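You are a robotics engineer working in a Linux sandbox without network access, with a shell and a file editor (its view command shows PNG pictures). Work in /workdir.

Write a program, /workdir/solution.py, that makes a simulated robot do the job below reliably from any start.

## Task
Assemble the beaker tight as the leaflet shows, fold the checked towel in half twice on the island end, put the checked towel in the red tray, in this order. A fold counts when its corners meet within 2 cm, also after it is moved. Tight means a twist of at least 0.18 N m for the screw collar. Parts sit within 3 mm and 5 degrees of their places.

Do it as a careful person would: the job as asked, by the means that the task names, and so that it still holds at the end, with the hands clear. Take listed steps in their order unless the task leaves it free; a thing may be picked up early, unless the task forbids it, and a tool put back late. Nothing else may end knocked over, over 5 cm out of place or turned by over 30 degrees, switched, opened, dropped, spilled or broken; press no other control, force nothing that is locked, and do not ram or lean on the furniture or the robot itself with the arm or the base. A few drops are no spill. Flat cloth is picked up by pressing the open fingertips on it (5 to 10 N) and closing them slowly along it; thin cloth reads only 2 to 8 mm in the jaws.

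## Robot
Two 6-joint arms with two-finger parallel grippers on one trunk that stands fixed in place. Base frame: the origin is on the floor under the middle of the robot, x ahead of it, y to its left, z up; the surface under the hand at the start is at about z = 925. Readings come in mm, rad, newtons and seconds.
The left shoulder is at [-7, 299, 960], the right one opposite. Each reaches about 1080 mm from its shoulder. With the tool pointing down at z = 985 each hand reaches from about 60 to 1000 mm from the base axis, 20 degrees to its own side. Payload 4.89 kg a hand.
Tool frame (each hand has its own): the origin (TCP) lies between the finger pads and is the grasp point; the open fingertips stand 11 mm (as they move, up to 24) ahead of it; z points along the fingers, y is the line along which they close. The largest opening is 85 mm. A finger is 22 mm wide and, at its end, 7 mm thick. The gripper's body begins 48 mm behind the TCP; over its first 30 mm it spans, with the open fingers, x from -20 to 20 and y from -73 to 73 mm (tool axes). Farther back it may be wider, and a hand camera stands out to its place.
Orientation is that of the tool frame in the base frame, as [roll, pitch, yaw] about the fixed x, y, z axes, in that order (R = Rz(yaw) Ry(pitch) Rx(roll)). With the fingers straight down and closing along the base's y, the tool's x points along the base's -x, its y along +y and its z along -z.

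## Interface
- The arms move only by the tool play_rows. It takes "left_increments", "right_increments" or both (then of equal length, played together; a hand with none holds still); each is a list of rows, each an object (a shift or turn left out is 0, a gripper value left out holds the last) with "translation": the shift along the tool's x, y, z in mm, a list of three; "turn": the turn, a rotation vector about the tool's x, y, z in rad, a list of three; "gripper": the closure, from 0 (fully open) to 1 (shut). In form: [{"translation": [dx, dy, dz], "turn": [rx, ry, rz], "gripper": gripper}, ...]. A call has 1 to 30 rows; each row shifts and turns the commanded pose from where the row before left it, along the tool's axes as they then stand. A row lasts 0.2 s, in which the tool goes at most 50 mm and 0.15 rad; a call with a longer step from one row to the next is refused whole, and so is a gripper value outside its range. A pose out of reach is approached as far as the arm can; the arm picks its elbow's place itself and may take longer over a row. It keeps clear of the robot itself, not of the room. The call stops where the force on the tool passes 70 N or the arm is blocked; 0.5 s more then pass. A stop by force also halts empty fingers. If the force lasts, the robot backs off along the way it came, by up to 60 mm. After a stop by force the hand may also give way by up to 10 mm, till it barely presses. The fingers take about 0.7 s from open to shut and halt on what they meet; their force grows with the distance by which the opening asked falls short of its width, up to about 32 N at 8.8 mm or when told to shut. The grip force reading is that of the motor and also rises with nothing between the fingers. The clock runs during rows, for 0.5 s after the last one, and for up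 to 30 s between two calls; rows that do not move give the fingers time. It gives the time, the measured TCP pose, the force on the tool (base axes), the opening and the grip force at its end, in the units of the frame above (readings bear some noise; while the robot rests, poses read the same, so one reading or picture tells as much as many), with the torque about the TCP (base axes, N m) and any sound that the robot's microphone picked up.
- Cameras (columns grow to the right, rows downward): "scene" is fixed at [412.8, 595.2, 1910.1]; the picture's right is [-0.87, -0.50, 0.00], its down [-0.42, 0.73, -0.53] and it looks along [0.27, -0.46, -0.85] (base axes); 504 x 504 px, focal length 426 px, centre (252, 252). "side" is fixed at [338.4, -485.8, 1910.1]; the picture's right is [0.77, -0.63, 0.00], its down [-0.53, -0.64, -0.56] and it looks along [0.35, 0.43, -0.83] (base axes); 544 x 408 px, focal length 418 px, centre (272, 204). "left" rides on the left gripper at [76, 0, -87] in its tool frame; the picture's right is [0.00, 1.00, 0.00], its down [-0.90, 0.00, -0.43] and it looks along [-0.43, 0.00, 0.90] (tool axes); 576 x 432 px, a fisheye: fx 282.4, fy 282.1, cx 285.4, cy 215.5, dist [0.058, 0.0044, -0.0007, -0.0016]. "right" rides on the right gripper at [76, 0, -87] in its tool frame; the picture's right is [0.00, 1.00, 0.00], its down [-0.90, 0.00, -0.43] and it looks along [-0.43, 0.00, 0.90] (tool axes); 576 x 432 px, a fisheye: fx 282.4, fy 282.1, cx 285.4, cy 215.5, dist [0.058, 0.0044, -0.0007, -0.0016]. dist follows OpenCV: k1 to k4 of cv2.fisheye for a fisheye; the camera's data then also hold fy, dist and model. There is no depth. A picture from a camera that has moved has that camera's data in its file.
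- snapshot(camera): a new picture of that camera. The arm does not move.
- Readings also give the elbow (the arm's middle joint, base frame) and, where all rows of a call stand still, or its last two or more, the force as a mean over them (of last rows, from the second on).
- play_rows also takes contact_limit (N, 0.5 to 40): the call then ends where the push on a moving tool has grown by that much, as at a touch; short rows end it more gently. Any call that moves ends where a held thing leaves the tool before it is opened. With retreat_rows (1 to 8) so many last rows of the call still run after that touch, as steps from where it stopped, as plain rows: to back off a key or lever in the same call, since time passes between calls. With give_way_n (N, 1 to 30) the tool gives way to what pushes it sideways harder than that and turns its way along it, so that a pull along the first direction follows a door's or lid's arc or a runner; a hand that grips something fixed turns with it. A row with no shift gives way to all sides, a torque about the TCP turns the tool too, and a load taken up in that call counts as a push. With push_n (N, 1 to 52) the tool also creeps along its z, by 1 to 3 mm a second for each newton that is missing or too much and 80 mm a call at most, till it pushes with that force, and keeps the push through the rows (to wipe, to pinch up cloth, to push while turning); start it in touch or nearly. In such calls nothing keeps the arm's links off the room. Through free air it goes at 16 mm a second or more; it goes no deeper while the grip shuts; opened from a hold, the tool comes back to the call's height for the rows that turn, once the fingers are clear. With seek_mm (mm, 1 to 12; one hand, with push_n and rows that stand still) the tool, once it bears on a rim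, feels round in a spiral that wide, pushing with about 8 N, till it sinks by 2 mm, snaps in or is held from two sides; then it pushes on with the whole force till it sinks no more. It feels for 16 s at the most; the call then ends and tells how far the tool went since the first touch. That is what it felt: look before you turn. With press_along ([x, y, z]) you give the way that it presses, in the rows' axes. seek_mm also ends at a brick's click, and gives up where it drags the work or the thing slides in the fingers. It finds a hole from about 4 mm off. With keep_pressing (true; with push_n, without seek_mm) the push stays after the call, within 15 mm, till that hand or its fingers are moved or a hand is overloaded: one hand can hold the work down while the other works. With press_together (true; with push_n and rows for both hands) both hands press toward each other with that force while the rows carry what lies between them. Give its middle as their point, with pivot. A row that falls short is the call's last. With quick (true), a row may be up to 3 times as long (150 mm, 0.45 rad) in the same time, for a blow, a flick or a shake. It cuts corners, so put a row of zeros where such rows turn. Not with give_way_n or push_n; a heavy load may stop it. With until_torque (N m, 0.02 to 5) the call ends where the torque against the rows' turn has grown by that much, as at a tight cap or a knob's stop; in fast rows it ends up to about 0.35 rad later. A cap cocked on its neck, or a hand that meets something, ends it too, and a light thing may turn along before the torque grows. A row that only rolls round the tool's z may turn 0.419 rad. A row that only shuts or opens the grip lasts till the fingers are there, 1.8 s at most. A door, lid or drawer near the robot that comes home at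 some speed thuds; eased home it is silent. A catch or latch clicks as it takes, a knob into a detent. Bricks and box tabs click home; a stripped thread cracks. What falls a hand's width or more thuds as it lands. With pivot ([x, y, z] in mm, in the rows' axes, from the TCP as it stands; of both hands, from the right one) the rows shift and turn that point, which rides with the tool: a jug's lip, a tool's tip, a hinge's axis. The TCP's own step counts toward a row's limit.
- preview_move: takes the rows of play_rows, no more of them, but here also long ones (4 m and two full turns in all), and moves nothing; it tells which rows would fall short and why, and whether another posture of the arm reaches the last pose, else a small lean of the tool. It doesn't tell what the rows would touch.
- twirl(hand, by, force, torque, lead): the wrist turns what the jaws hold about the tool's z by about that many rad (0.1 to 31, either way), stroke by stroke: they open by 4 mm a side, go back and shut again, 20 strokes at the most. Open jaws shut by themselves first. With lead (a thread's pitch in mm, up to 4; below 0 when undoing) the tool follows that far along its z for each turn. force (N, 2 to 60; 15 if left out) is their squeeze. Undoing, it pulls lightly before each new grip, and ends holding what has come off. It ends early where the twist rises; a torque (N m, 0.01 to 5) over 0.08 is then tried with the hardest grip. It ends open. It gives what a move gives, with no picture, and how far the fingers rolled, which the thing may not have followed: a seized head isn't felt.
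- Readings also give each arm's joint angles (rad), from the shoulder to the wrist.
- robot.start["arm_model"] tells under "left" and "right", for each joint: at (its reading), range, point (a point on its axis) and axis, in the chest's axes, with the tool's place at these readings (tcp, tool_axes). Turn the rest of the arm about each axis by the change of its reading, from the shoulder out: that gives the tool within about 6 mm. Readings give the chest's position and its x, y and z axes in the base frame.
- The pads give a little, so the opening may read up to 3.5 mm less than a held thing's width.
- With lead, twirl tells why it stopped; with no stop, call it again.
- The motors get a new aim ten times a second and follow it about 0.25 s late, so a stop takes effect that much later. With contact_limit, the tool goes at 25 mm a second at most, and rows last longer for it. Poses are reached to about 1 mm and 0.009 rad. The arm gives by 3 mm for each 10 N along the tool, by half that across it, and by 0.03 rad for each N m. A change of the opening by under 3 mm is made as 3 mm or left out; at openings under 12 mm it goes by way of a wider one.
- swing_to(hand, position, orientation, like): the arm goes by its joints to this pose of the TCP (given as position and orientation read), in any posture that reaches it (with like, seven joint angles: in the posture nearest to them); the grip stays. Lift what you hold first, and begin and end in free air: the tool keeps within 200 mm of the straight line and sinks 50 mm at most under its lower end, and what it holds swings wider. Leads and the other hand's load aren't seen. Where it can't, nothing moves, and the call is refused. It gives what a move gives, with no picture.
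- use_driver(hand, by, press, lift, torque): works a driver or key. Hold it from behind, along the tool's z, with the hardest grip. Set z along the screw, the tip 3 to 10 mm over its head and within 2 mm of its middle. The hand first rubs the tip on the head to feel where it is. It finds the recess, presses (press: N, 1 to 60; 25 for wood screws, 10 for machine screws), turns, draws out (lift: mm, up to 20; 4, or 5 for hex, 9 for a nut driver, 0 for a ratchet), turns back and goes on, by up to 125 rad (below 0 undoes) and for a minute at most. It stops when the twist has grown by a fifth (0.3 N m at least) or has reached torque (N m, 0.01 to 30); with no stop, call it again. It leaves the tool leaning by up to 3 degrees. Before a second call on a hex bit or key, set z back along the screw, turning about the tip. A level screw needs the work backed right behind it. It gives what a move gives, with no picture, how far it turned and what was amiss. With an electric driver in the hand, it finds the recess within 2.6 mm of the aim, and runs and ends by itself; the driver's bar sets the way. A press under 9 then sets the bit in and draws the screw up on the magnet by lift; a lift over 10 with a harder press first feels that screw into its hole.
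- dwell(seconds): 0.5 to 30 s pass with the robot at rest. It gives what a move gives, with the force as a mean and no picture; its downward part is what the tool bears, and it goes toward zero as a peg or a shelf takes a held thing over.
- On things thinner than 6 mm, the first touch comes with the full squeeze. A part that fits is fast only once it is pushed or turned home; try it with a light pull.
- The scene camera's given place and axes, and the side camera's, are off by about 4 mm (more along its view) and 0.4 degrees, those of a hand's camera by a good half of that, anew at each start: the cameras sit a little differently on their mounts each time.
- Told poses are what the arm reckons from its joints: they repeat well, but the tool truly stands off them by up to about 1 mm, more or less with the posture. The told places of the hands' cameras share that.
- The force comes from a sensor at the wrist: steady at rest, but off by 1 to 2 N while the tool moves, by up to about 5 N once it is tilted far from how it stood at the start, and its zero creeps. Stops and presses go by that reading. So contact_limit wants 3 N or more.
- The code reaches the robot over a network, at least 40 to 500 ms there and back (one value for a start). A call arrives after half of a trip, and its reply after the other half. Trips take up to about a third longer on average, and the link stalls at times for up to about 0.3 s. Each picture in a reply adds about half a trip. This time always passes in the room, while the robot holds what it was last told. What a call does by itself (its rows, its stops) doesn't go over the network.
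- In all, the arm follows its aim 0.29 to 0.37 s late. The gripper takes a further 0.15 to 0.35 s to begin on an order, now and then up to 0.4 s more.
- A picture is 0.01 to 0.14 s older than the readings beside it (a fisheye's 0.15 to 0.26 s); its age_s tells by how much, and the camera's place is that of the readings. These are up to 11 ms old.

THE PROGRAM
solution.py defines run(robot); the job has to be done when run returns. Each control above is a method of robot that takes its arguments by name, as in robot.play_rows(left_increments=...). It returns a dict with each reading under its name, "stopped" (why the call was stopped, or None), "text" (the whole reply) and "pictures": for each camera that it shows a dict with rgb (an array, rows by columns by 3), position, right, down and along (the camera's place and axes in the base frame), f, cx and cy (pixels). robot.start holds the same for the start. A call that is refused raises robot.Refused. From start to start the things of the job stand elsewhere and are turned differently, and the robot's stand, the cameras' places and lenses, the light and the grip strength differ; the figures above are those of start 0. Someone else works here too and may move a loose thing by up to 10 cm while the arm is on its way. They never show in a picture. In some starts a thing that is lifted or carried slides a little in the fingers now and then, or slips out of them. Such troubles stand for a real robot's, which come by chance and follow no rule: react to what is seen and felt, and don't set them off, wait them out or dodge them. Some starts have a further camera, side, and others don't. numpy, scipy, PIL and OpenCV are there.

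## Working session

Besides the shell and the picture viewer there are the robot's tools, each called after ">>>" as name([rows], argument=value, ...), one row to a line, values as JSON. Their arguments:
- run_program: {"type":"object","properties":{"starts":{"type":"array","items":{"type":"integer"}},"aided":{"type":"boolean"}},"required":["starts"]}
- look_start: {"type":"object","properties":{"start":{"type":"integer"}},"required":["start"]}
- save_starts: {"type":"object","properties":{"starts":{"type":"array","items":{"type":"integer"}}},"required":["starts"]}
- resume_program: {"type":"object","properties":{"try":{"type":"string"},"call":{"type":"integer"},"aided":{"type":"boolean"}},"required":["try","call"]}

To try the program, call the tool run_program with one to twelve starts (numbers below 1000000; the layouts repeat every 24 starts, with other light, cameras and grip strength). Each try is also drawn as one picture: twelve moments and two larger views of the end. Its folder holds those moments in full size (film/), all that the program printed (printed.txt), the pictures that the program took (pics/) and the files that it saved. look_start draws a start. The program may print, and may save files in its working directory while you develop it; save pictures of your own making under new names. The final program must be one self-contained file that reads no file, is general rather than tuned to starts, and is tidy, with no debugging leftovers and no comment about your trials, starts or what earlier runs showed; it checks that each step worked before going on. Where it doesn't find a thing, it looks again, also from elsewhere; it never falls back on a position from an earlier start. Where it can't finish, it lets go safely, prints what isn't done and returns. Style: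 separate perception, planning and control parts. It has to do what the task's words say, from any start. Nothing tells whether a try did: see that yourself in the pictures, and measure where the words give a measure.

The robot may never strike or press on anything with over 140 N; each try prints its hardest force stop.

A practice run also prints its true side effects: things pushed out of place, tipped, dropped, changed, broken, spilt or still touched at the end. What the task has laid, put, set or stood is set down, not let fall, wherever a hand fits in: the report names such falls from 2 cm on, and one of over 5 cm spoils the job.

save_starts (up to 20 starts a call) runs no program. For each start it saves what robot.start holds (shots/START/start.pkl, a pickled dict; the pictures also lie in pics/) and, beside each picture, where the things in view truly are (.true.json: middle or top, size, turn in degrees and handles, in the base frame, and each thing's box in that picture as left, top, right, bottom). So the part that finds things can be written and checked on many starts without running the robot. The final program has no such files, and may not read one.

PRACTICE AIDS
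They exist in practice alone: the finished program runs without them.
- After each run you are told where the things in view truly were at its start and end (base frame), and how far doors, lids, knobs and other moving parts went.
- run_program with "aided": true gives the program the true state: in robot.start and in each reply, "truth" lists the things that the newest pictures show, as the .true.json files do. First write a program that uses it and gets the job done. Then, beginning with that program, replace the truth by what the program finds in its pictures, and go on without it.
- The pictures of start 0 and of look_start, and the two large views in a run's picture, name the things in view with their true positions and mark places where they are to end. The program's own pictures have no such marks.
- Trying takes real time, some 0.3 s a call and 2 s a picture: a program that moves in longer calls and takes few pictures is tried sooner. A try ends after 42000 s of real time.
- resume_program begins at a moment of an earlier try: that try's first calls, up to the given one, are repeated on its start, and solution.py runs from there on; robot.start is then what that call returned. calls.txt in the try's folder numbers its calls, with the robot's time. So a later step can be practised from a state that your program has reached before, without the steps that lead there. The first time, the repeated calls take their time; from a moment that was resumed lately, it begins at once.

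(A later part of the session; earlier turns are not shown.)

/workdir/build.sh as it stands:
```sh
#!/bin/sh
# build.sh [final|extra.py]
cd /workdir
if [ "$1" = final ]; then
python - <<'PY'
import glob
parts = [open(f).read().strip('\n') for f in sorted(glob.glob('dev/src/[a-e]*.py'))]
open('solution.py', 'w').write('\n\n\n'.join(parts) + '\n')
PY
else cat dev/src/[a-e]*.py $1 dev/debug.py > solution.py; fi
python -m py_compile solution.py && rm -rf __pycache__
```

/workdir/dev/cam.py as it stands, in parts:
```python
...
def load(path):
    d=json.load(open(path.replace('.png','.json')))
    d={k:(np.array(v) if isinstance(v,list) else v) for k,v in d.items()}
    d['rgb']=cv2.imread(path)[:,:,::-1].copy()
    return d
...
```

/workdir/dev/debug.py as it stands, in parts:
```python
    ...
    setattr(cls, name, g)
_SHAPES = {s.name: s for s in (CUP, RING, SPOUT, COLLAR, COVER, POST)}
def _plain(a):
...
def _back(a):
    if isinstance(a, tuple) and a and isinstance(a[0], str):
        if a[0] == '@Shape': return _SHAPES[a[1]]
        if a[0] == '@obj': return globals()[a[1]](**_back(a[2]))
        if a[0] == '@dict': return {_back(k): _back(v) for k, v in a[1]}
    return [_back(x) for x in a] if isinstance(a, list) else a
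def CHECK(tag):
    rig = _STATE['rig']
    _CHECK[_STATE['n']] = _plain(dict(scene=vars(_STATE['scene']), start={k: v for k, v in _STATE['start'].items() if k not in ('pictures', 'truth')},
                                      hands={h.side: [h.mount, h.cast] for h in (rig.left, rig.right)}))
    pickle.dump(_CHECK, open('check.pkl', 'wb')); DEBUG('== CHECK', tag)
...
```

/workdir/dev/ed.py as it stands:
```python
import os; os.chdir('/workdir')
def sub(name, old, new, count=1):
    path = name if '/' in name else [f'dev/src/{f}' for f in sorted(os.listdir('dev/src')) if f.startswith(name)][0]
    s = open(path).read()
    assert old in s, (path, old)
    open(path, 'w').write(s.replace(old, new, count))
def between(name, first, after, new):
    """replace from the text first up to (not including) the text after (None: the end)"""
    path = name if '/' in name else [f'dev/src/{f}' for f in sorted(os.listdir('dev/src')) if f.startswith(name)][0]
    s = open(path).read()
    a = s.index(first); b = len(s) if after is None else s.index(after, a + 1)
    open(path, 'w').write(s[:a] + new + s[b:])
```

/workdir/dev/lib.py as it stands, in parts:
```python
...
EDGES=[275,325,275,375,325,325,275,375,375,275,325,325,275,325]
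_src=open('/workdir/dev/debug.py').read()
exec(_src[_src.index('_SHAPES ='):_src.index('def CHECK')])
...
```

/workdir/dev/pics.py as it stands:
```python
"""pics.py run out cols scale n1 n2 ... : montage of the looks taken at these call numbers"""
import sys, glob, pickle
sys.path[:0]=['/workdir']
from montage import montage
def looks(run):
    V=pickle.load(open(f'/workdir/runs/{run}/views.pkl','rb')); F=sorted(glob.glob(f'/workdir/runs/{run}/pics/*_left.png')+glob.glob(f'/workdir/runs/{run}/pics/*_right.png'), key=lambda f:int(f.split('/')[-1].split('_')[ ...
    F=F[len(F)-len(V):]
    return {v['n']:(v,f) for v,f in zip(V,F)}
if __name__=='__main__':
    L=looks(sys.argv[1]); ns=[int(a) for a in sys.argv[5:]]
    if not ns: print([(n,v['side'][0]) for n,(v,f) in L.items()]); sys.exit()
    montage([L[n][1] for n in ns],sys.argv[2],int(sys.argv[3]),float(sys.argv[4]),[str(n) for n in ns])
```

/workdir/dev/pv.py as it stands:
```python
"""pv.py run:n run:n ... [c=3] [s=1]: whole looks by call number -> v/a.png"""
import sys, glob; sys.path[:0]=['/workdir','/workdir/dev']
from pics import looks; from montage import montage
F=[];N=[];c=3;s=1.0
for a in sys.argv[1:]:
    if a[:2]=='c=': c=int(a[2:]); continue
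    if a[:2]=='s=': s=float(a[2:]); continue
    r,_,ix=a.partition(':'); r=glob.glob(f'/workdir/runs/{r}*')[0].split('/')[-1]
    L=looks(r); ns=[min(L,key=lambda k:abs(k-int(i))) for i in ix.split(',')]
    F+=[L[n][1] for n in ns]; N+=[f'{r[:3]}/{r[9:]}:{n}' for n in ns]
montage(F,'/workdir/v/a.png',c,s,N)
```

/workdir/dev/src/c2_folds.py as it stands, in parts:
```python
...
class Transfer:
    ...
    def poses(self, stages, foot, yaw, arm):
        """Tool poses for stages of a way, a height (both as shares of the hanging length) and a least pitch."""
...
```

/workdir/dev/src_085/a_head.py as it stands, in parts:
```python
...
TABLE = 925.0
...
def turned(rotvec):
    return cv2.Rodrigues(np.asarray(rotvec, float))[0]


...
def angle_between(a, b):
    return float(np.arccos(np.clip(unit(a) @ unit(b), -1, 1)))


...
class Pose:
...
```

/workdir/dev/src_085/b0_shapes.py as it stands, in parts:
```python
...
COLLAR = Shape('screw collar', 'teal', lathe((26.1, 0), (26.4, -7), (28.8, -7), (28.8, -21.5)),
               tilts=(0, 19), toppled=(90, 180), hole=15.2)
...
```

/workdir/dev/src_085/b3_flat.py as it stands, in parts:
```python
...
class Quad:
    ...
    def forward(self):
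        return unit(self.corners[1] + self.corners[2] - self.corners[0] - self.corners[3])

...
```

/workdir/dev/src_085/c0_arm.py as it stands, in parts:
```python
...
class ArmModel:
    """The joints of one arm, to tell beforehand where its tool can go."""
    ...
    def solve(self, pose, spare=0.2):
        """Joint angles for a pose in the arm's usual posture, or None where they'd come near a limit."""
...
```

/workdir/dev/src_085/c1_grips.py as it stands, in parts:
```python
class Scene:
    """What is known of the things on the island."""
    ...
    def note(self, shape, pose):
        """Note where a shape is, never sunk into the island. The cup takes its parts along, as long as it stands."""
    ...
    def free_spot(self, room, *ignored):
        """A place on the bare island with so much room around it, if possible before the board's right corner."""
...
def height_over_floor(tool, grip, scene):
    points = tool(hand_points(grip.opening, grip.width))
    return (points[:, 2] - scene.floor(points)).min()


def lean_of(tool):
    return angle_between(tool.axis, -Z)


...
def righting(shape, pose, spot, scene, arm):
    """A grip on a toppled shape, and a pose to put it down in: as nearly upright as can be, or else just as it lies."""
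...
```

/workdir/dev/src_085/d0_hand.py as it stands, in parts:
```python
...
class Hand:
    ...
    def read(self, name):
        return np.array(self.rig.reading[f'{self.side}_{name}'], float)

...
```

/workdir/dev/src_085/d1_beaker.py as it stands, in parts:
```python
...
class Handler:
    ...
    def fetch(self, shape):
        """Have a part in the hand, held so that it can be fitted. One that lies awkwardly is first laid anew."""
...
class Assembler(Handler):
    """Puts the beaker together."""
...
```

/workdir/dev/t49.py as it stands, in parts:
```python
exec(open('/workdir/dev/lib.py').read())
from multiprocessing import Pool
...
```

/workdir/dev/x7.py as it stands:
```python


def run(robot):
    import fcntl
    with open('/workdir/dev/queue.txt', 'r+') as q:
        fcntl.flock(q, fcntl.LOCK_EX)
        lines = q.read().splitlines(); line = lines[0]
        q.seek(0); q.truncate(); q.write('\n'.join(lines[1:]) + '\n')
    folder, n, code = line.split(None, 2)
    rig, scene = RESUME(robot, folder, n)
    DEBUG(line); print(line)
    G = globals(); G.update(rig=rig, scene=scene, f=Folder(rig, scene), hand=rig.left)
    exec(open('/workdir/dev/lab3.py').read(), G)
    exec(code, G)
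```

```bash
cd /workdir && cat dev/src/d1_beaker.py
```

```text
@dataclass
class Load:
    """A part between the fingers: its pose in the tool frame, the opening that it reads, and the one asked for."""
    shape: Shape
    held: Pose
    width: float
    asked: float


class Handler:
    """Finds, takes and puts down the beaker's parts with one hand."""

    LONGEST_SLIDE = 45.0

    def __init__(self, hand, scene):
        self.hand, self.scene, self.load = hand, scene, None

    def go(self, goal, step=45.0):
        self.hand.go(goal, self.scene.obstacles(), self.load and self.load.held(self.load.shape.points), step)

    def look(self):
        view = self.hand.look()
        view.carried = [(self.load.shape, view.tool @ self.load.held)] if self.load else []
        return view

    def views_of(self, target, distance, yaws):
        views = []
        for yaw in yaws:
            self.go(looking_at(target, yaw, distance + 60 * bool(self.load), self.hand.mount, self.hand.arm))
            if not self.load and self.hand.opening < WIDEST - 5:
                self.hand.set_opening(WIDEST)
            views.append(self.look())
        return views

    def search(self, shape, views, centre, radius, toppled=True):
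        floors = [TABLE, BOARD_TOP] + [BOARD_TOP + RING_ON_POST] * (shape is RING)
        return Finder(shape, views, self.scene.others(shape)).search(centre, radius, floors, toppled)

    def survey(self):
        """Find the board, what stands around it and, as far as they show, the parts."""
        scene = self.scene
        for middle in ([760, -330], [700, -450], [700, -150]):
            views = self.views_of(at_height(middle, TABLE), 400, (0.9, -0.9, 0))
            scene.board = find_board(views)
            if scene.board:
                break
        else:
            raise Trouble('the board with the parts is not to be seen')
        scene.clutter = find_clutter(views)
        for shape in (RING, CUP, COLLAR, POST, SPOUT, COVER):
            pose, support = scene.likeliest(shape, self.search(shape, views, scene.board.centre, 200, toppled=False))
            if support > shape.sure:
                scene.note(shape, pose)

    def close_views(self, shape):
        """Two near views of a shape, from the side on which less stands in the way."""
        middle = self.scene.poses[shape](shape.middle)
        offsets = self.scene.obstacles(shape, *self.scene.fitted) - middle
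        in_way = lambda yaw: np.sum(norm(offsets - np.outer(offsets[:, 2], Z - 0.5 * heading(yaw))) < 45)
        yaws = min([(0.9, -0.9), (1.7, 0), (0, -1.7)], key=lambda pair: sum(map(in_way, pair)))
        return self.views_of(middle, 230 + 0.4 * shape.height, yaws)

    def confirm(self, shape):
        """Look from near by where a shape is noted, and correct the note. Gives the views if it is there."""
        scene = self.scene
        for _ in range(3):
            views, noted = self.close_views(shape), scene.poses[shape]
            finder = Finder(shape, views, scene.hiding(shape))
            fits = finder.follow(noted)
            if scene.on_cup(shape):
                fits += finder.follow(noted, (10, 20)) + finder.askew(scene.seat(shape, noted.R))
            pose, support = scene.likeliest(shape, fits + self.search(shape, views, noted.p, 110))
            if shape is CUP and pose.axis[2] > 0.999:
                pose, support = finder.refine(scene.standing(pose), [3, 3, 0.1], 1e-4, (3, 2, 1, 1))
            if support < shape.sure - 0.1:
                break
            scene.note(shape, pose)
            if norm(pose(shape.middle) - noted(shape.middle)) < 30:
                return views if support > shape.sure else None
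        return None

    def locate(self, shape):
        """Find a shape, if need be by looking round for it, and give two near views of it."""
        scene = self.scene
        last = scene.poses[shape].p if shape in scene.poses else scene.board.centre
        places = [last, scene.board.centre] + [last + 260 * heading(a) for a in np.radians([90, -90, 180, 45, -45])]
        views = shape in scene.poses and self.confirm(shape)
        while places and not views:
            place = at_height(np.clip(places.pop(0)[:2], [430, -650], [850, 100]), TABLE)
            fits = self.search(shape, self.views_of(place, 380, (0.9, 0, -0.9)), place, 230)
            pose, support = scene.likeliest(shape, fits)
            if support > shape.sure - 0.1:
                scene.note(shape, pose)
                views = self.confirm(shape)
        if not views:
            raise Trouble(f'the {shape.name} is not to be found')
        return views

    def still_there(self, shape, view):
        return Finder(shape, [view], self.scene.hiding(shape)).support(self.scene.poses[shape]) > 0.19

    def check_load(self):
        """Measure how the held part sits in the fingers, and give the view."""
        view, load = self.look(), self.load
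        pose, support = Finder(load.shape, [view]).refine_held(view.tool @ load.held, view.tool)
        if abs(self.hand.opening - load.width) > 4 or support < 0.1:
            self.abandon()
            raise Trouble(f'the {load.shape.name} has slipped')
        change = norm(pose(load.shape.points) - view.tool(load.held(load.shape.points))).max()
        if support > 0.2 and (change > 2.5 or not load.shape.round):
            if load.shape.round and angle_between(pose.axis, view.tool.R @ load.held.axis) < 0.04:
                pose = Pose(pose(load.shape.middle), view.tool.R @ load.held.R) @ Pose(-load.shape.middle)
            load.held, view.carried = view.tool.inverse() @ pose, [(load.shape, pose)]
        return view

    def take(self, shape, grip, views):
        """Close the fingers on a located shape and lift it a little."""
        hand, scene, first = self.hand, self.scene, self.scene.poses[shape]
        hand.set_opening(grip.opening)
        brink = 8 + tip_ahead(grip.opening) - (grip.tool.inverse()(shape.points)[:, 2].min() if shape.round else 0)
        self.go(backed_off(first @ grip.tool, brink + 30))
        hand.move(backed_off(first @ grip.tool, brink), step=5, contact_limit=6)
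        last = self.look()
        pose, _ = Finder(shape, views + [last], scene.hiding(shape)).settled(first)
        if shape.round:
            pose = Pose(pose.p, turn_onto(first.axis, pose.axis) @ first.R)
        scene.poses[shape], tool = pose, pose @ grip.tool
        if self.still_there(shape, last):
            hand.trim(backed_off(tool, brink))
            if hand.move(tool, step=5, contact_limit=6) or norm(hand.pose.p - tool.p) < 2.5:
                asked = grip.width - 3 if shape is COVER else 0
                hand.set_opening(asked)
                if max(asked + 1, grip.width - 3.5) < hand.opening < grip.width + 3.5:
                    held = hand.pose.inverse() @ pose if shape.round else grip.held.inverse()
                    self.load = Load(shape, held, hand.opening, asked)
                    del scene.poses[shape]
                    hand.rise(18)
                    return self.check_load()
                hand.set_opening(grip.opening)
        scene.misses.append(tool)
        hand.move(backed_off(tool, brink + 30), step=20)
        raise Trouble(f'the fingers have missed the {shape.name}')

    def tool_for(self, target):
        return target @ self.load.held.inverse()

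    def lower_onto(self, target, beyond):
        """Lower the held part from just above to a pose, and on till it touches. Gives how far above it stops."""
        self.hand.move(self.tool_for(target).shifted(-beyond * Z), step=2.5, contact_limit=4)
        return self.height_over(target)

    def height_over(self, target):
        return self.hand.pose(self.load.held.p)[2] - target.p[2]

    def release(self):
        load, self.load = self.load, None
        self.scene.note(load.shape, self.hand.pose @ load.held)
        self.hand.set_opening(load.width + 16)
        self.hand.move(backed_off(self.hand.pose, 55), step=15)

    def put_down(self, target):
        self.go(self.tool_for(target).shifted(25 * Z), 25)
        self.check_load()
        self.hand.trim(self.tool_for(target).shifted(10 * Z))
        self.lower_onto(target, 15)
        self.release()

    def set_down_blindly(self):
        """Lower the held part onto the island, however far it may have slid down in the fingers."""
        hand, load, slide = self.hand, self.load, self.LONGEST_SLIDE * Z
        pose = hand.pose @ load.held
        with suppress(Trouble):
            target = self.within_reach(restings(load.shape, pose.R, self.scene.free_spot(120)))
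            lowest = hand.pose.inverse()(pose(load.shape.points) - slide)
            hand.go(self.tool_for(target).shifted(slide), self.scene.obstacles(), lowest, 20)
        pose = hand.pose @ load.held
        self.lower_onto(resting(load.shape, pose.R, at_height(pose(load.shape.middle), TABLE)), 3)
        self.release()

    def abandon(self):
        """Set down what still hangs in the fingers; where they have lost it, note where to look for it."""
        load, scene = self.load, self.scene
        if load and self.hand.opening > load.asked + 1:
            self.set_down_blindly()
        elif load:
            shape, pose, self.load = load.shape, self.hand.pose @ load.held, None
            if shape is not CUP and norm((pose.p - scene.poses[CUP].p)[:2]) < 25:
                scene.note(shape, scene.seat(shape, pose.R))
            else:
                scene.note(shape, resting(shape, np.eye(3), at_height(pose.p, TABLE)))

    def fetch(self, shape):
        """Have a part in the hand, held so that it can be fitted. One that lies awkwardly is first laid anew."""
        arm, scene = self.hand.arm, self.scene
        if self.load and self.load.shape is shape:
            return self.check_load()
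        self.abandon()
        for _ in range(4):
            views = self.locate(shape)
            pose, spot = scene.poses[shape], scene.free_spot(130, shape)
            grip = choose_grip(shape, pose, grips_for(shape), scene, arm)
            if grip:
                return self.take(shape, grip, views)
            plan = turning(shape, pose, spot, scene, arm) or righting(shape, pose, spot, scene, arm)
            if plan:
                self.lay_anew(shape, *plan, views)
            else:
                self.make_room(shape)
        raise Trouble(f'the {shape.name} cannot be taken as it lies')

    def lay_anew(self, shape, grip, target, views):
        try:
            self.take(shape, grip, views)
            self.put_down(target)
        finally:
            self.abandon()

    def make_room(self, shape):
        """Take away the loose part that stands nearest to a shape."""
        arm, scene = self.hand.arm, self.scene

        def distance(other):
            return norm(scene.poses[other](other.middle) - scene.poses[shape](shape.middle))

        other = min((other for other, _ in scene.others(shape, POST, CUP, *scene.fitted)), key=distance, default=None)
        views = other and distance(other) < 130 and self.locate(other)
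        grip = views and distance(other) < 130 and choose_grip(other, scene.poses[other], grips_for(other), scene, arm)
        if not grip:
            raise Trouble(f'the {shape.name} cannot be taken as it lies')
        self.take(other, grip, views)
        self.put_down(self.upright_at(scene.free_spot(130) + other.height * Z))

    def within_reach(self, targets):
        """The first of these poses that the arm can bring the held part to."""
        for target in targets:
            tool = self.tool_for(target)
            if self.hand.arm.reaches(tool, tool.shifted(90 * Z), obstacles=self.scene.obstacles()):
                return target
        raise Trouble(f'the place of the {self.load.shape.name} is out of reach')

    def upright_at(self, place):
        """A pose of the held part with its top at that place."""
        return self.within_reach(Pose(place, R) for R in upright_turns(self.load.shape, self.load.held, self.hand.pose))


class Assembler(Handler):
    """Puts the beaker together."""

    ENTRY = {RING: 22, SPOUT: 9, COLLAR: 10, COVER: 8}
    WISHED_TWIST, LEAST_TWIST = 0.30, 0.22

    def __init__(self, hand, scene):
        super().__init__(hand, scene)
        self.cup_aside = self.tight = False

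    def assemble(self):
        """Work through the leaflet; after a mishap, go on from where things then stand."""
        self.survey()
        for tries_left in reversed(range(16)):
            try:
                return self.carry_on()
            except Trouble:
                if not tries_left:
                    raise

    def carry_on(self):
        if not self.cup_aside or self.scene.poses[CUP].axis[2] < 0.999:
            self.stand_cup_aside()
        for shape in (RING, SPOUT, COLLAR):
            if shape not in self.scene.fitted:
                self.fit(shape)
        if not self.tight:
            self.tighten()
            self.tight = True
        self.close_cover()

    def stand_cup_aside(self):
        """Stand the cup on the bare island, where the hand has room and the towel will pass it by."""
        self.cup_aside = False
        self.fetch(CUP)
        self.put_down(self.upright_at(self.scene.free_spot(110) + CUP.height * Z))
        self.cup_aside = True

    def aim(self, shape):
        """Bring the held part just over its seat on the cup, and give that seat."""
        scene, views = self.scene, []
        for rise, aside in ((55, 90), (8, 0)):
            seat = self.upright_at(scene.seat(shape).p)
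            tool = self.tool_for(seat)
            self.go(tool.shifted((self.ENTRY[shape] + rise) * Z + aside * at_height(tool.R[:, 1], 0)), 25)
            views.append(self.check_load())
            cup, support = Finder(CUP, views, scene.others(CUP)).refine(scene.poses[CUP], [3, 3, 0.2], 1e-4)
            scene.note(CUP, cup if support > 0.2 else scene.poses[CUP])
            if support < 0.2 or not self.still_there(CUP, views[-1]):
                self.locate(CUP)
                raise Trouble('the cup keeps moving')
        seat = scene.seat(shape, seat.R)
        self.hand.trim(self.tool_for(seat).shifted((self.ENTRY[shape] + 3) * Z))
        return seat

    def hook_on(self, seat, low):
        """Start the held part on the rim slantwise, and give its seat as it then lies."""
        hand = self.hand
        above, beside, drawn, level = hooking(seat, MOUTHS[self.load.shape], low)
        hand.rise(6)
        hand.move(self.tool_for(above), step=5)
        hand.trim(self.tool_for(above))
        hand.move(self.tool_for(beside), step=1.0, contact_limit=3)
        dip = self.height_over(drawn) * Z
        hand.move(self.tool_for(drawn.shifted(dip + 0.3 * Z)), step=1.0)
        hand.move(*(self.tool_for(drawn.toward(level, share).shifted(dip)) for share in np.linspace(0.2, 1, 5)))
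        return Pose(at_height(level.p, seat.p[2]), seat.R)

    def slip_on(self, seat):
        """Lower the held part onto its seat; slantwise, where it catches on the rim."""
        hand, shape = self.hand, self.load.shape
        ahead = unit(at_height(hand.pose.R[:, 0] * np.sign(hand.pose.R[0, 0]), 0))
        for low in (None, ahead, np.cross(Z, ahead), -ahead):
            if self.lower_onto(seat if low is None else self.hook_on(seat, low), 3) > 2.5:
                if shape is not RING:
                    hand.press(10)
                    hand.ease()
                if self.height_over(seat) > 2.5:
                    self.check_load()
            if self.height_over(seat) < 4:
                return
        hand.rise(30)
        self.abandon()
        raise Trouble(f'the {shape.name} does not go onto the cup')

    def put_on(self, shape):
        self.fetch(shape)
        self.slip_on(self.aim(shape))
        self.release()

    def sits(self, shape):
        """Look whether a part that is supposed to be on the cup sits in its place there."""
        scene = self.scene
        if not scene.on_cup(shape):
            return False
        views = self.locate(CUP)
        seat = scene.seat(shape, scene.poses[shape].R)
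        pose, support = Finder(shape, views).settled(seat)
        if support < 0.25 or norm(pose.p - seat.p) > 4.5 or angle_between(pose.axis, Z) > 0.1:
            return False
        scene.poses[shape] = Pose(seat.p, pose.R)
        return True

    def fit(self, shape):
        """Put a part on the cup, and see that it sits there."""
        if not self.sits(shape):
            self.put_on(shape)
            if not self.sits(shape):
                raise Trouble(f'the {shape.name} does not sit in its place')
        self.scene.fitted.append(shape)

    def grip_collar(self):
        """Grip the collar by its upper step, with the wrist turned back for a long stroke."""
        hand, top = self.hand, self.scene.poses[COLLAR].p
        bearing = np.arctan2(*(top - hand.arm.points[0])[1::-1])
        tool = Pose(top + (tip_ahead(COLLAR_STEP_WIDTH) - COLLAR_STEP_HEIGHT + 1.5) * Z, pointing_down(bearing + 2.2))
        hand.set_opening(70)
        self.go(tool.shifted(35 * Z))
        if self.still_there(COLLAR, self.look()) and hand.move(tool.shifted(3 * Z), step=5, contact_limit=6):
            hand.trim(tool)
            hand.set_opening(0)
            if abs(hand.opening - COLLAR_STEP_WIDTH) < 2.5:
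                return
            hand.set_opening(70)
        hand.rise(40)
        self.locate(CUP)
        raise Trouble('the fingers have missed the collar')

    def tighten(self):
        """Screw the collar down. The fingertips push on its ledge, which keeps the cup from turning along."""
        hand, scene = self.hand, self.scene
        for _ in range(4):
            self.grip_collar()
            rest, twist = hand.read('moment')[2], 0.0
            hand.press(35)
            if not hand.play([{'turn': [0, 0, 0.15]}] * 30, push_n=35, until_torque=0.08):
                hand.press(52)
                for _ in range(11):
                    hand.play([{'turn': [0, 0, 0.025]}] * 3, push_n=52)
                    twist = max(twist, hand.read('moment')[2] - rest)
                    if twist > self.WISHED_TWIST:
                        break
            hand.ease()
            top = hand.pose.p + (COLLAR_STEP_HEIGHT - tip_ahead(COLLAR_STEP_WIDTH)) * Z
            scene.note(CUP, Pose(at_height(top, scene.poses[CUP].p[2])))
            scene.poses[COLLAR] = Pose(top)
            hand.set_opening(70)
            hand.rise(35)
            if twist > self.LEAST_TWIST and top[2] - scene.poses[CUP].p[2] < TIGHT_COLLAR + 1.8:
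                return
        raise Trouble('the collar does not come tight')

    def close_cover(self):
        """Put the cover on and press it home with the fingertips, till it snaps."""
        hand = self.hand
        self.fetch(COVER)
        hand.rig.sounds = ''
        self.put_on(COVER)
        if 'snap' in hand.rig.sounds:
            return
        tool = Pose(self.scene.poses[COVER].p + tip_ahead(10) * Z, pointing_down())
        self.go(tool.shifted(25 * Z))
        hand.set_opening(10)
        hand.trim(tool.shifted(20 * Z))
        if self.still_there(COVER, self.look()) and not hand.move(tool.shifted(-12 * Z), step=2.5, contact_limit=4):
            for force in (15, 30, 42, 52):
                hand.press(force, 8)
                if 'snap' in hand.rig.sounds:
                    break
            hand.ease()
        snapped = 'snap' in hand.rig.sounds
        hand.rise(60)
        hand.set_opening(WIDEST)
        if not snapped:
            self.locate(CUP)
            raise Trouble('the cover does not snap on')
```

```bash
cd /workdir && awk '$1>=620 && $1<=760' runs/080_start67/log.txt | grep -v "support\|follow" | cut -c1-170 | head -24; awk '$1>=300 && $1<=322' runs/080_start67/log.txt | cut -c1-190; grep -n "def righting" -B32 -A48 dev/src/c1_grips.py; grep -n "^COLLAR = " -A8 dev/src/b0_shapes.py
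```

```text
 620 1363.8   search screw collar [ 422.7 -311.8  924.8] tilt 180 0.70 0.70 err [-0.3  0.2 -0.5] truetilt 180
 626 1377.4   search screw collar [ 422.4 -311.9  924.8] tilt 180 0.62 0.62 err [-0.6  0.1 -0.4] truetilt 180
 639 1404.8   held screw collar 0.57 moved [-0.2  0.4 -0.2] [0.  0.6 0. ] err [-0.1  0.2  0. ] truetilt 180
 639 1404.8 take screw collar opening 57.60 lean 40.16 Fz 0.90
 643 1418.5   held screw collar 0.64 moved [-0.1  0.3  0. ] [-0.  1.  0.] err [-0.3 -0.7 -0.1] truetilt 71
 647 1425.7   lowered -0.15
 649 1429.3   released; Fz 2.70
 649 1429.3 put down [ 473.3 -324.3  959.1] tilt 71
 649 1429.3 TROUBLE in fetch the screw collar cannot be taken as it lies
 657 1448.9   search screw collar [ 419.9 -309.   924.6] tilt 180 0.68 0.68 err [-0.1 -0.  -0.7] truetilt 180
 663 1462.5   search screw collar [ 420.  -309.   924.5] tilt 180 0.60 0.60 err [ 0.   0.  -0.8] truetilt 180
 676 1489.6   held screw collar 0.65 moved [-0.2  0.2 -0.2] [-0.   0.7  0. ] err [-0.   0.2  0.1] truetilt 180
 676 1489.6 take screw collar opening 57.60 lean 40.22 Fz 0.30
 677 1489.6   !! stopped in row 8 (right hand): the held thing left the tool; the commanded pose is now the heard: thud
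 677 1493.0 TROUBLE in put_down a move was stopped: stopped in row 8 (right hand): the held thing left the tool; the commanded pose is now the measured one
 679 1501.9   lowered -0.93
 681 1506.1   released; Fz 0.70
 689 1523.8   search screw collar [ 480.5 -236.6  945.6] tilt 0 0.69 0.69 err [-0.5  0.4 -1.2] truetilt 0
 696 1541.0   search screw collar [ 480.5 -236.8  945.9] tilt 0 0.71 0.71 err [-0.5  0.2 -0.8] truetilt 0
 709 1563.2   held screw collar 0.64 moved [-0.  -0.2  0.1] [ 0.  -0.5  0. ] err [ 0.4 -0.  -0.6] truetilt 0
 709 1563.2 take screw collar opening 56.40 lean 0.35 Fz 0.70
 712 1569.1   held screw collar 0.61 moved [-0.  -0.1  0.1] [-0.  -0.7 -0. ] err [ 0.6  0.1 -1.1] truetilt 0
 715 1573.8   held screw collar 0.49 moved [ 0.  -0.2 -0.1] [ 0.  -0.5 -0. ] err [ 0.6  0.5 -1. ] truetilt 0
 718 1580.1   lowered -1.16
 303  640.4   support screw collar 0.66 err [ 0.1  0.5 -0.7] truetilt 180
 311  653.0   held screw collar 0.57 moved [-0.4 -0.1 -0.4] [-0.   0.7 -0. ] err [-0.1  0.6  0.2] truetilt 180
 311  653.0 take screw collar opening 56.80 lean 40.51 Fz -0.50
 315  665.8   held screw collar 0.64 moved [-0.7 -0.1  0.3] [-0.   0.3  0. ] err [-0.1  0.3 -0.5] truetilt 71
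 319  672.9   lowered -0.35
 321  676.5   released; Fz 2.10
 321  676.5 put down [ 473.2 -324.4  959.1] tilt 71
204-
205-def choose_grip(shape, pose, grips, scene, arm):
206-    obstacles = scene.obstacles(shape)
207-    grips = cheapest_first(grips, lambda grip: grip_cost(grip, pose @ grip.tool, scene, obstacles))
208-    return next((grip for grip in grips if workable(pose @ grip.tool, arm, obstacles)), None)
209-
210-
211-def resting(shape, R, spot):
212-    """The pose in which a shape so turned rests with its middle over a spot."""
213-    return Pose(spot - at_height(R @ shape.middle, (shape.points @ R[2]).min()), R)
214-
215-
216-def restings(shape, R, spot):
217-    """Such poses all round the upright, the least turned ones first."""
218-    turns = sorted(np.linspace(-np.pi, np.pi, 16, endpoint=False), key=abs)
219-    return [resting(shape, turned(turn * Z) @ R, spot) for turn in turns]
220-
221-
222-def other_restings(shape, pose, R, spot):
223-    """Those of them that are not much like the pose that the shape already has."""
224-    return [new for new in restings(shape, R, spot) if norm(new(shape.points) - pose(shape.points)).max() > 20]
225-
226-
227-def turning(shape, pose, spot, scene, arm):
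228-    """A grip on the ring's band, and a pose to lay it down in, turned so that it can then be taken by a handle."""
229-    grip, obstacles = shape is RING and choose_grip(shape, pose, band_grips(), scene, arm), scene.obstacles(shape)
230-    for new in other_restings(shape, pose, pose.R, spot) if grip else []:
231-        if workable(new @ grip.held, arm, obstacles) and choose_grip(shape, new, grips_for(shape), scene, arm):
232-            return grip, new
233-    return None
234-
235-
236:def righting(shape, pose, spot, scene, arm):
237-    """A grip on a toppled shape, and a pose to put it down in: as nearly upright as can be, or else just as it lies."""
238-    obstacles, options = scene.obstacles(shape), []
239-    for grip in waist_grips(shape, pose):
240-        tool = pose @ grip.tool
241-        cost = grip_cost(grip, tool, scene, obstacles, 1.25)
242-        for turn in np.arange(-2.4, 2.45, 0.1) if cost < np.inf else []:
243-            new = resting(shape, turned(turn * tool.R[:, 1]) @ pose.R, spot)
244-            tilt, leans = angle_between(new.axis, Z), np.array([lean_of(tool), lean_of(new @ grip.tool)])
245-            rolls_over = shape is COVER and 0.7 < tilt < 1.57
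246-            better = tilt < min(1.67, angle_between(pose.axis, Z) - 0.5) and not rolls_over
247-            if leans[1] < 1.25 and (better or abs(turn) < 0.05):
248-                options.append((cost + (5 * tilt if better else 20) + leans @ leans, grip, new))
249-    for _, grip, new in cheapest_first(options, lambda option: option[0]):
250-        if height_over_floor(new @ grip.tool, grip, scene) > 3 and workable(pose @ grip.tool, arm, obstacles):
251-            for laid in other_restings(shape, pose, new.R, spot):
252-                tool = laid @ grip.tool
253-                if grip_cost(grip, tool, scene, obstacles, 1.25) < 3 and workable(tool, arm, obstacles):
254-                    return grip, laid
255-    return None
256-
257-
258-def upright_turns(shape, held, tool):
259-    """Upright orientations for a held shape, those first that need the least turning of the tool."""
260-    if shape is RING:
261-        options = [turned(turn * Z) for turn in (0, np.pi, 0.5, -0.5, np.pi - 0.5, np.pi + 0.5)]
262-        return sorted(options, key=lambda R: (abs(R[0, 1]) > 0.1, (R @ held.R.T)[0, 0]))
263-    upright = turn_onto((tool @ held).axis, Z) @ tool.R @ held.R
264-    options = [turned(turn * Z) @ upright for turn in np.linspace(-np.pi, np.pi, 16, endpoint=False)]
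265-    return sorted(options, key=lambda R: (R @ held.R.T)[0, 0])
266-
267-
268-def hooking(seat, mouth, low):
269-    """Poses that bring a part in slantwise: its low side passes the rim, draws the cup into line, and it is righted.
270-
271-    mouth is the radius (below 0 for a plug), how deep that edge lies under the part's top, and how far it goes in.
272-    """
273-    radius, depth, entry = mouth
274-    edge = seat.p + (entry - depth) * Z + abs(radius) * low
275-    slant = Pose(edge, turned(0.15 * np.cross(Z, low))) @ Pose(-edge) @ seat.shifted(entry * Z)
276-    out = np.sign(radius) * low
277-    return (slant.shifted(3.5 * out + 3 * Z), slant.shifted(3.5 * out - 5 * Z),
278-            slant.shifted(-1.2 * out), seat.shifted(entry * Z - 1.2 * out))
279-
280-
281-def cruising_height(start, goal, body, obstacles):
282-    """The TCP's height that takes a body, given as points in the tool frame, over all that lies between two poses."""
283-    spanned = np.vstack([body @ start.toward(goal, share).R.T for share in np.linspace(0, 1, 5)])
284-    way, offsets = (goal.p - start.p)[:2], obstacles[:, :2] - start.p[:2]
96:COLLAR = Shape('screw collar', 'teal', lathe((26.1, 0), (26.4, -7), (28.8, -7), (28.8, -21.5)),
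97-               tilts=(0, 19), toppled=(90, 180), hole=15.2)
98-COVER = Shape('cover', 'clear', lathe((19, 0), (24.3, -3), (27.3, -8), (27.9, -14), (28, -44)),
99-              tilts=(0, 19), toppled=(90, 180), sure=0.48)
100-POST = Shape('post', 'white', lathe((24, 0), (26, -2), (25.8, -53)))
101-
102-# The heights of the parts' tops over that of the cup: as they are put on, and of the collar once it is tight.
103-SEATS = {RING: -12.0, SPOUT: 32.0, COLLAR: 13.5, COVER: 47.0}
104-MOUTHS = {RING: (24.0, 8.5, 20.5), SPOUT: (-18.2, 40, 8), COLLAR: (23.5, 21.5, 9), COVER: (26.5, 44, 7)}
```

```bash
cd /workdir && grep -l "screw collar .* tilt 1[678]. 0.[5-9]" runs/*/log.txt | tr '\n' ' '; python dev/pv.py 080_start67:305,311,314,326 c=4 s=0.7
```

```text
runs/057_start11/log.txt runs/062_start6/log.txt runs/080_start67/log.txt 
```

View /workdir/v/a.png

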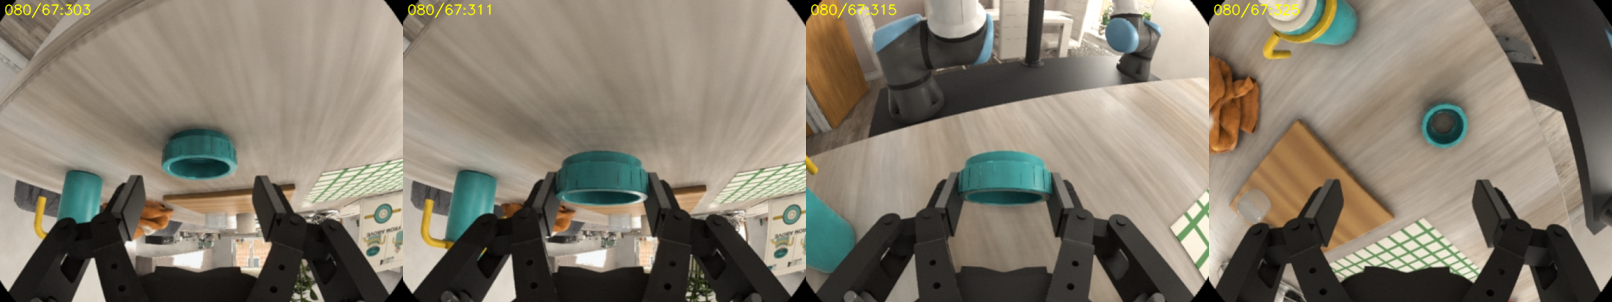

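```bash
cd /workdir && cat dev/lib.py | head -30; sed -n 128,203p dev/src/c1_grips.py; grep -n "def hand_points" -B2 -A22 dev/src/b0_shapes.py; grep -n "^WRIST" -A3 dev/src/*.py; grep -h "put down\|take screw" runs/062_start6/log.txt | head
```

```text
import pickle,time,sys,glob
sys.path[:0]=['/workdir']
from montage import montage
for f in sorted(glob.glob('/workdir/dev/src/[abc]*.py')): exec(compile(open(f).read(),f,'exec'))
np.set_printoptions(precision=2,suppress=True,linewidth=170)
I=Pose(np.zeros(3))
STARTS=(0,1,2,3,4,5,6,7,8,9,10,12)
def data(s): return pickle.load(open(f'/workdir/runs/017_start{s}/data.pkl','rb'))
def bgr(v,k=1): 
    im=np.clip(v.rgb[:,:,::-1]-4,0,255).astype(np.uint8)
    return cv2.resize(im,None,fx=k,fy=k,interpolation=cv2.INTER_CUBIC) if k!=1 else im
def overlay(v,shape,pose,half=55,k=3,col=(0,0,255)):
    im=bgr(v,k); e=outline(v,shape,pose)
    for u in e.uv: cv2.circle(im,tuple(np.int32((u+.5)*k)),1,col,-1)
    c=np.int32(v.project(pose(shape.middle))*k); h=half*k
    im=cv2.copyMakeBorder(im,h,h,h,h,0); c=np.clip(c,0,[576*k,432*k])
    return im[c[1]:c[1]+2*h,c[0]:c[0]+2*h]
def views_of(D,side='right'):
    d=[d for d in D if d['side']==side and d['tag']=='start'][0]
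    v=View(d['pic'],Pose(d['p'],d['R']),d['width']); mount,_=calibrate(v)
    d=[d for d in D if d['side']==side and d['tag'] in('over','towel')][0]
    cast=v.cast
    return [(d['tag'],View(d['pic'],Pose(d['p'],d['R']),d['width'],mount,cast)) for d in D if d['side']==side]
NAMES={'cup':'beaker cup','handle ring':'handle ring','spout':'spout','screw collar':'screw collar','cover':'spout cover'}
import json
from PIL import Image
sys.path[:0]=['/workdir/dev']
from pics import looks
def run_views(run):
    for n,(v,f) in looks(run).items():
    for turn, closing, pitch, skew in product(turns, (Z, -Z), (0, -0.35, 0.35), (0, -0.2, 0.2, -0.4, 0.4)):
        point = 27 * heading(turn) - 4.25 * Z
        held = pads_at(point, -heading(turn + pitch), closing, 8.5)
        yield Grip(skewed(held, point, skew * np.cross(Z, heading(turn))), held, 8.5, 28,
                   abs(pitch) + abs(np.cos(turn)) + 4 * abs(skew))


# Where a toppled shape can be gripped: its width there, the place, and what speaks against it.
WAISTS = {CUP: [(55.5, -50 * Z, 0), (55.5, -34 * Z, 0.2), (55.5, -68 * Z, 0.2)],
          RING: [(9, side * 56.5 * X - 34 * Z, 0) for side in (-1, 1)],
          SPOUT: [(14.5, -9 * Z, 0), (45, -31 * Z, 0.5)], COLLAR: [(58, -16 * Z, 0)], COVER: [(56, -29 * Z, 0)]}


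def waist_grips(shape, pose):
    """Grips on a toppled shape that close level, so that the hand can tip it back about the line of closing."""
    if not shape.round:
        lines = [pose.R[:, 0]]
    elif abs(pose.axis[2]) < 0.97:
        lines = [unit(np.cross(Z, pose.axis))]
    else:
        lines = [heading(turn) for turn in np.arange(0, np.pi, 0.4)]
    slants = np.arange(-1.2, 1.25, 0.1)
    for (width, point, cost), line, sign, slant, deeper in product(WAISTS[shape], lines, (1, -1), slants, (5, 0)):
        approach = turned(slant * line) @ unit(line[2] * line - Z)
        tool = pose.inverse() @ pads_at(pose(point) + deeper * approach, approach, sign * line, width)
        if min(clearance(backed_off(tool, back), width + 14, shape.points) for back in (0, 15)) > 2.5:
            yield Grip(tool, tool, width, width + 14, cost + 0.3 * (deeper == 0))


def grips_for(shape):
    return [*handle_grips(), *girth_grips()] if shape is RING else list(round_grips(shape))


def backed_off(tool, distance):
    return tool.shifted(-distance * tool.axis)


def clearance(tool, opening, obstacles):
    """The gap between the gripper, with its camera, and the nearest of the points."""
    local = tool.inverse()(obstacles[norm(obstacles - tool.p) < 170])
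    gap, tip = opening / 2, tip_ahead(opening)
    local[:, 1] = np.abs(local[:, 1])
    blocks = [([-11, gap, -30], [11, gap + 7, tip + 2]), ([-8, gap, -30], [8, gap + 13, tip - 7]),
              ([-16, gap - 1, -40], [16, gap + 18, tip - 39]), ([-20, 0, -160], [20, 0.4 * gap + 52, -44]),
              ([-42, 0, -160], [100, 42, -62])]
    return min(norm(np.maximum(np.maximum(low - local, local - high), 0)).min(initial=99)
               for low, high in np.array(blocks))


def height_over_floor(tool, grip, scene):
    points = tool(hand_points(grip.opening, grip.width))
    return (points[:, 2] - scene.floor(points)).min()


def lean_of(tool):
    return angle_between(tool.axis, -Z)


def grip_cost(grip, tool, scene, obstacles, most_lean=1.1):
    """How awkward a grip is with the tool in that pose; infinite where it would touch something or keeps missing."""
    misses = sum(norm(miss.p - tool.p) < 15 and norm(rotvec(miss.R.T @ tool.R)) < 0.35 for miss in scene.misses)
    if misses > 1 or lean_of(tool) > most_lean or height_over_floor(tool, grip, scene) < 0.8:
        return np.inf
    gap = min(clearance(backed_off(tool, back), grip.opening, obstacles) for back in (0, 25))
    crowded = (max(0, 14 - gap) / 7) ** 2 if gap > 1.5 else np.inf
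    return grip.cost + 0.7 * lean_of(tool) + crowded + 0.15 * (1 + tool.R[0, 0]) + 2 * misses


def cheapest_first(options, cost):
    priced = sorted(((cost(option), option) for option in options), key=lambda pair: pair[0])
    return [option for price, option in priced if price < np.inf]


def workable(tool, arm, obstacles):
    return arm.reaches(tool, backed_off(tool, 70), tool.shifted(70 * Z), obstacles=obstacles)

31-
32-
33:def hand_points(*openings):
34-    """Points that span the gripper at these openings, with its wrist and its camera."""
35-    return np.vstack([box([-42, 100], [-42, 42], [-160, -62]), *(np.vstack(gripper_pieces(one)) for one in openings)])
36-
37-
38-def circle(radius, z, count=32):
39-    turn = np.linspace(0, 2 * np.pi, count, endpoint=False)
40-    return np.c_[radius * np.cos(turn), radius * np.sin(turn), np.full(count, z)]
41-
42-
43-WRIST = circle(145, -242)
44-
45-
46-def lathe(*profile):
47-    return [np.vstack([circle(*a), circle(*b)]) for a, b in zip(profile, profile[1:]) if a[1] != b[1]]
48-
49-
50-def rod(path, radius):
51-    """A round rod along a path that lies in the x-z plane."""
52-    path, section = np.array(path, float), circle(radius, 0, 12)
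53-    across = np.cross(unit(np.gradient(path, axis=0)), Y)
54-    rims = [point + section[:, :1] * side + section[:, 1:2] * Y for point, side in zip(path, across)]
55-    return [np.vstack(pair) for pair in zip(rims, rims[1:])]
dev/src/b0_shapes.py:43:WRIST = circle(145, -242)
dev/src/b0_shapes.py-44-
dev/src/b0_shapes.py-45-
dev/src/b0_shapes.py-46-def lathe(*profile):
 109  198.3 put down [ 725.  -324.3  974.4] tilt 0
 129  229.9 take screw collar opening 56.30 lean 25.67 Fz 0.90
 162  293.9 take screw collar opening 58.00 lean 44.02 Fz -1.30
 172  316.2 put down [ 434.1 -367.5  960. ] tilt 66
 219  403.1 take screw collar opening 57.10 lean 0.12 Fz -1.70
 228  417.8 put down [ 574.1 -513.5  957.5] tilt 0
```

```bash
cd /workdir && cat dev/src/c0_arm.py | sed -n 5,59p; grep -n "def pads_at" -A8 dev/src/c1_grips.py; grep -n "def free_spot" -A16 dev/src/c1_grips.py
```

```text
# ======================================================================================================

class ArmModel:
    """The joints of one arm, to tell beforehand where its tool can go."""

    def __init__(self, start, side):
        model = start['arm_model'][side]
        self.used = norm(np.array(model['axis'])) > 0.5
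        chest = Pose(np.array(start['chest position'], float), np.array(start['chest axes'], float).T)
        self.axes = unit(np.array(model['axis'])[self.used] @ chest.R.T)
        self.points = chest(np.array(model['point'])[self.used])
        self.rest = np.array(model['at'])[self.used]
        self.low, self.high = np.array(model['range'])[self.used].T
        self.tool = Pose(chest(model['tcp']), Rotation.from_euler('xyz', start[side + '_orientation']).as_matrix())

    def forward(self, joints):
        """The tool's pose, and each joint's point and axis."""
        frame, points, axes = Pose(np.zeros(3)), [], []
        for point, axis, angle in zip(self.points, self.axes, joints - self.rest):
            points.append(frame(point))
            axes.append(frame.R @ axis)
            R = turned(axis * angle)
            frame = frame @ Pose(point - R @ point, R)
        return frame @ self.tool, np.array(points), np.array(axes)

    def solve(self, pose, spare=0.2):
        """Joint angles for a pose in the arm's usual posture, or None where they'd come near a limit."""
        joints = self.rest.copy()
        for _ in range(40):
            tool, points, axes = self.forward(joints)
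            joints[-1] += axes[-1] @ tool.axis * np.arctan2(tool.R[:, 1] @ pose.R[:, 0] - tool.R[:, 0] @ pose.R[:, 1],
                                                            tool.R[:, 0] @ pose.R[:, 0] + tool.R[:, 1] @ pose.R[:, 1])
            joints[-1] = (joints[-1] + np.pi) % (2 * np.pi) - np.pi
            tool, points, axes = self.forward(joints)
            error = np.r_[pose.p - tool.p, 300 * rotvec(pose.R @ tool.R.T)]
            if norm(error) < 0.3:
                inside = np.all(joints > self.low + spare) and np.all(joints < self.high - spare)
                return joints if inside else None
            slopes = np.vstack([np.cross(axes, tool.p - points).T, 300 * axes.T])
            step = np.linalg.solve(slopes.T @ slopes + 25 * np.eye(6), slopes.T @ error)
            joints[:-1] = np.clip(joints + step / max(1, 2.5 * np.abs(step).max()), self.low, self.high)[:-1]
            joints[-1] += step[-1]
        return None

    def reaches(self, *poses, obstacles=np.zeros((0, 3))):
        """Whether the arm can take these poses with its wrist clear of the island and of the given points."""
        for pose in poses:
            joints = self.solve(pose)
            if joints is None:
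                return False
            wrist = np.vstack([self.forward(joints)[1][3:], pose(WRIST.mean(axis=0))])
            if wrist[:, 2].min() < BOARD_TOP + 65 or norm(wrist[:, None] - obstacles).min(initial=99) < 80:
                return False
        return True

80:def pads_at(point, approach, closing, width):
81-    """The tool pose that has the point between the pads, 8 mm behind their tips."""
82-    return Pose(point + (8 - tip_ahead(width)) * approach, np.c_[np.cross(closing, approach), closing, approach])
83-
84-
85-def skewed(tool, point, turn):
86-    return Pose(point, turned(turn)) @ Pose(-point) @ tool
87-
88-
61:    def free_spot(self, room, *ignored):
62-        """A place on the bare island with so much room around it, if possible before the board's right corner."""
63-        wish = at_height(self.board.corners[0] - 110 * X - 10 * Y, TABLE)
64-        spots, obstacles = grid(wish, 240, 15), self.obstacles(*ignored)[:, :2]
65-        spots = spots[(spots[:, 0] > wish[0] - 20) & (spots[:, 1] > wish[1] - 125)]
66-        gaps = np.minimum(norm(spots[:, None, :2] - obstacles).min(axis=1), self.board.outside(spots) + 30)
67-        return spots[np.argmin(norm(spots - wish) + 10 * np.maximum(room - gaps, 0))]
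68-
69-
70-@dataclass
71-class Grip:
72-    """A way to hold a shape: the tool's pose in the shape's frame as it closes, and once the pads have righted it."""
73-    tool: Pose
74-    held: Pose
75-    width: float
76-    opening: float
77-    cost: float
```

```bash
cd /workdir && cat > dev/t50.py <<'EOF'
import sys, pickle
exec(open('/workdir/dev/lib.py').read().split('STARTS=')[0])
src = open('/workdir/dev/debug.py').read()
exec(src[src.index('_SHAPES ='):src.index('def CHECK')])
import inspect
checks = pickle.load(open('/workdir/runs/080_start67/check.pkl', 'rb'))
state = _back(checks[max(k for k in checks if k <= 298)])
scene = Scene(); vars(scene).update(state['scene']); arm = ArmModel(state['start'], 'right')
code = open('/workdir/dev/src/c1_grips.py').read(); code = code[code.index('def righting'):code.index('def upright_turns')]
for limit in ('1.25', '1.35', '1.45'):
    exec(code.replace('leans[1] < 1.25', 'leans[1] < ' + limit).replace('obstacles, 1.25) < 3', 'obstacles, ' + limit + ') < 3'))
    for place in ([434, -307.5], [482.5, -388.5], [509, -290], [560, -560]):
        pose = Pose(np.array([*place, 924.6]), turned(np.pi * X)); scene.note(COLLAR, pose); pose = scene.poses[COLLAR]
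        t = time.time(); plan = righting(COLLAR, pose, scene.free_spot(130, COLLAR), scene, arm)
        if not plan: print(limit, place, None); continue
        grip, laid = plan; tool = laid @ grip.tool
        print(limit, place, 'take lean %.0f put lean %.0f tilt %.0f clear %.1f' % (*np.degrees([lean_of(pose @ grip.tool), lean_of(tool), angle_between(laid.axis, Z)]), height_over_floor(tool, grip, scene)), 'wrist', arm.forward(arm.solve(tool))[1][3:, 2] - TABLE, '%.1f s' % (time.time() - t))
EOF
python dev/t50.py
```

```text
1.25 [434, -307.5] take lean 40 put lean 69 tilt 71 clear 14.9 wrist [213.98 213.96  84.74] 1.8 s
1.25 [482.5, -388.5] take lean 40 put lean 69 tilt 71 clear 14.9 wrist [213.98 213.96  84.74] 1.5 s
1.25 [509, -290] take lean 40 put lean 69 tilt 71 clear 14.9 wrist [214.12 214.09  84.73] 1.7 s
1.25 [560, -560] take lean 40 put lean 69 tilt 71 clear 14.9 wrist [211.4  211.38  84.76] 1.3 s
1.35 [434, -307.5] take lean 40 put lean 69 tilt 71 clear 14.9 wrist [213.98 213.96  84.74] 2.3 s
1.35 [482.5, -388.5] take lean 40 put lean 69 tilt 71 clear 14.9 wrist [213.98 213.96  84.74] 1.8 s
1.35 [509, -290] take lean 40 put lean 69 tilt 71 clear 14.9 wrist [214.12 214.09  84.73] 2.2 s
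1.35 [560, -560] take lean 40 put lean 69 tilt 71 clear 14.9 wrist [211.4  211.38  84.76] 1.4 s
1.45 [434, -307.5] take lean 40 put lean 69 tilt 71 clear 14.9 wrist [213.98 213.96  84.74] 2.3 s
1.45 [482.5, -388.5] take lean 40 put lean 69 tilt 71 clear 14.9 wrist [213.98 213.96  84.74] 1.9 s
1.45 [509, -290] take lean 40 put lean 69 tilt 71 clear 14.9 wrist [214.12 214.09  84.73] 2.3 s
1.45 [560, -560] take lean 40 put lean 69 tilt 71 clear 14.9 wrist [211.4  211.38  84.76] 1.5 s
```

```bash
cd /workdir && grep -n "^BOARD_TOP\|^TABLE" dev/src/*.py; python - <<'EOF'
exec(open('/workdir/dev/ed.py').read())
sub('c0', 'BOARD_TOP + 65', 'BOARD_TOP + 52')
EOF
python dev/t50.py
```

```text
dev/src/a_head.py:16:TABLE = 925.0
dev/src/b3_flat.py:69:BOARD_TOP = TABLE + 12
1.25 [434, -307.5] take lean 40 put lean 69 tilt 71 clear 14.9 wrist [213.98 213.96  84.74] 1.7 s
1.25 [482.5, -388.5] take lean 40 put lean 69 tilt 71 clear 14.9 wrist [213.98 213.96  84.74] 1.5 s
1.25 [509, -290] take lean 40 put lean 69 tilt 71 clear 14.9 wrist [214.12 214.09  84.73] 1.7 s
1.25 [560, -560] take lean 40 put lean 69 tilt 71 clear 14.9 wrist [211.4  211.38  84.76] 1.2 s
1.35 [434, -307.5] take lean 40 put lean 74 tilt 65 clear 6.8 wrist [192.33 192.3   69.63] 1.7 s
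1.35 [482.5, -388.5] take lean 40 put lean 74 tilt 65 clear 6.8 wrist [192.33 192.3   69.63] 1.5 s
1.35 [509, -290] take lean 40 put lean 74 tilt 65 clear 6.8 wrist [192.31 192.28  69.62] 1.7 s
1.35 [560, -560] take lean 40 put lean 74 tilt 65 clear 6.8 wrist [191.16 191.14  69.63] 1.3 s
1.45 [434, -307.5] take lean 40 put lean 74 tilt 65 clear 6.8 wrist [192.33 192.3   69.63] 1.7 s
1.45 [482.5, -388.5] take lean 40 put lean 74 tilt 65 clear 6.8 wrist [192.33 192.3   69.63] 1.5 s
1.45 [509, -290] take lean 40 put lean 74 tilt 65 clear 6.8 wrist [192.31 192.28  69.62] 1.8 s
1.45 [560, -560] take lean 40 put lean 74 tilt 65 clear 6.8 wrist [191.16 191.14  69.63] 1.3 s
```

```bash
cd /workdir && python - <<'EOF'
exec(open('/workdir/dev/ed.py').read())
sub('c1', 'leans[1] < 1.25', 'leans[1] < 1.35')
sub('c1', 'obstacles, 1.25) < 3', 'obstacles, 1.35) < 3')
EOF
./build.sh dev/x7.py
cat > dev/queue.txt <<'EOF'
080_start67 283 job = Assembler(rig.right, scene); scene.note(COLLAR, Pose(np.array([434, -307.5, 924.6]), turned(np.pi * X))); job.fetch(COLLAR); print('held')
080_start67 426 job = Assembler(rig.right, scene); scene.note(COLLAR, Pose(np.array([424, -308, 924.6]), turned(np.pi * X))); job.fetch(COLLAR); print('held')
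EOF
```

```text
(no output)
```

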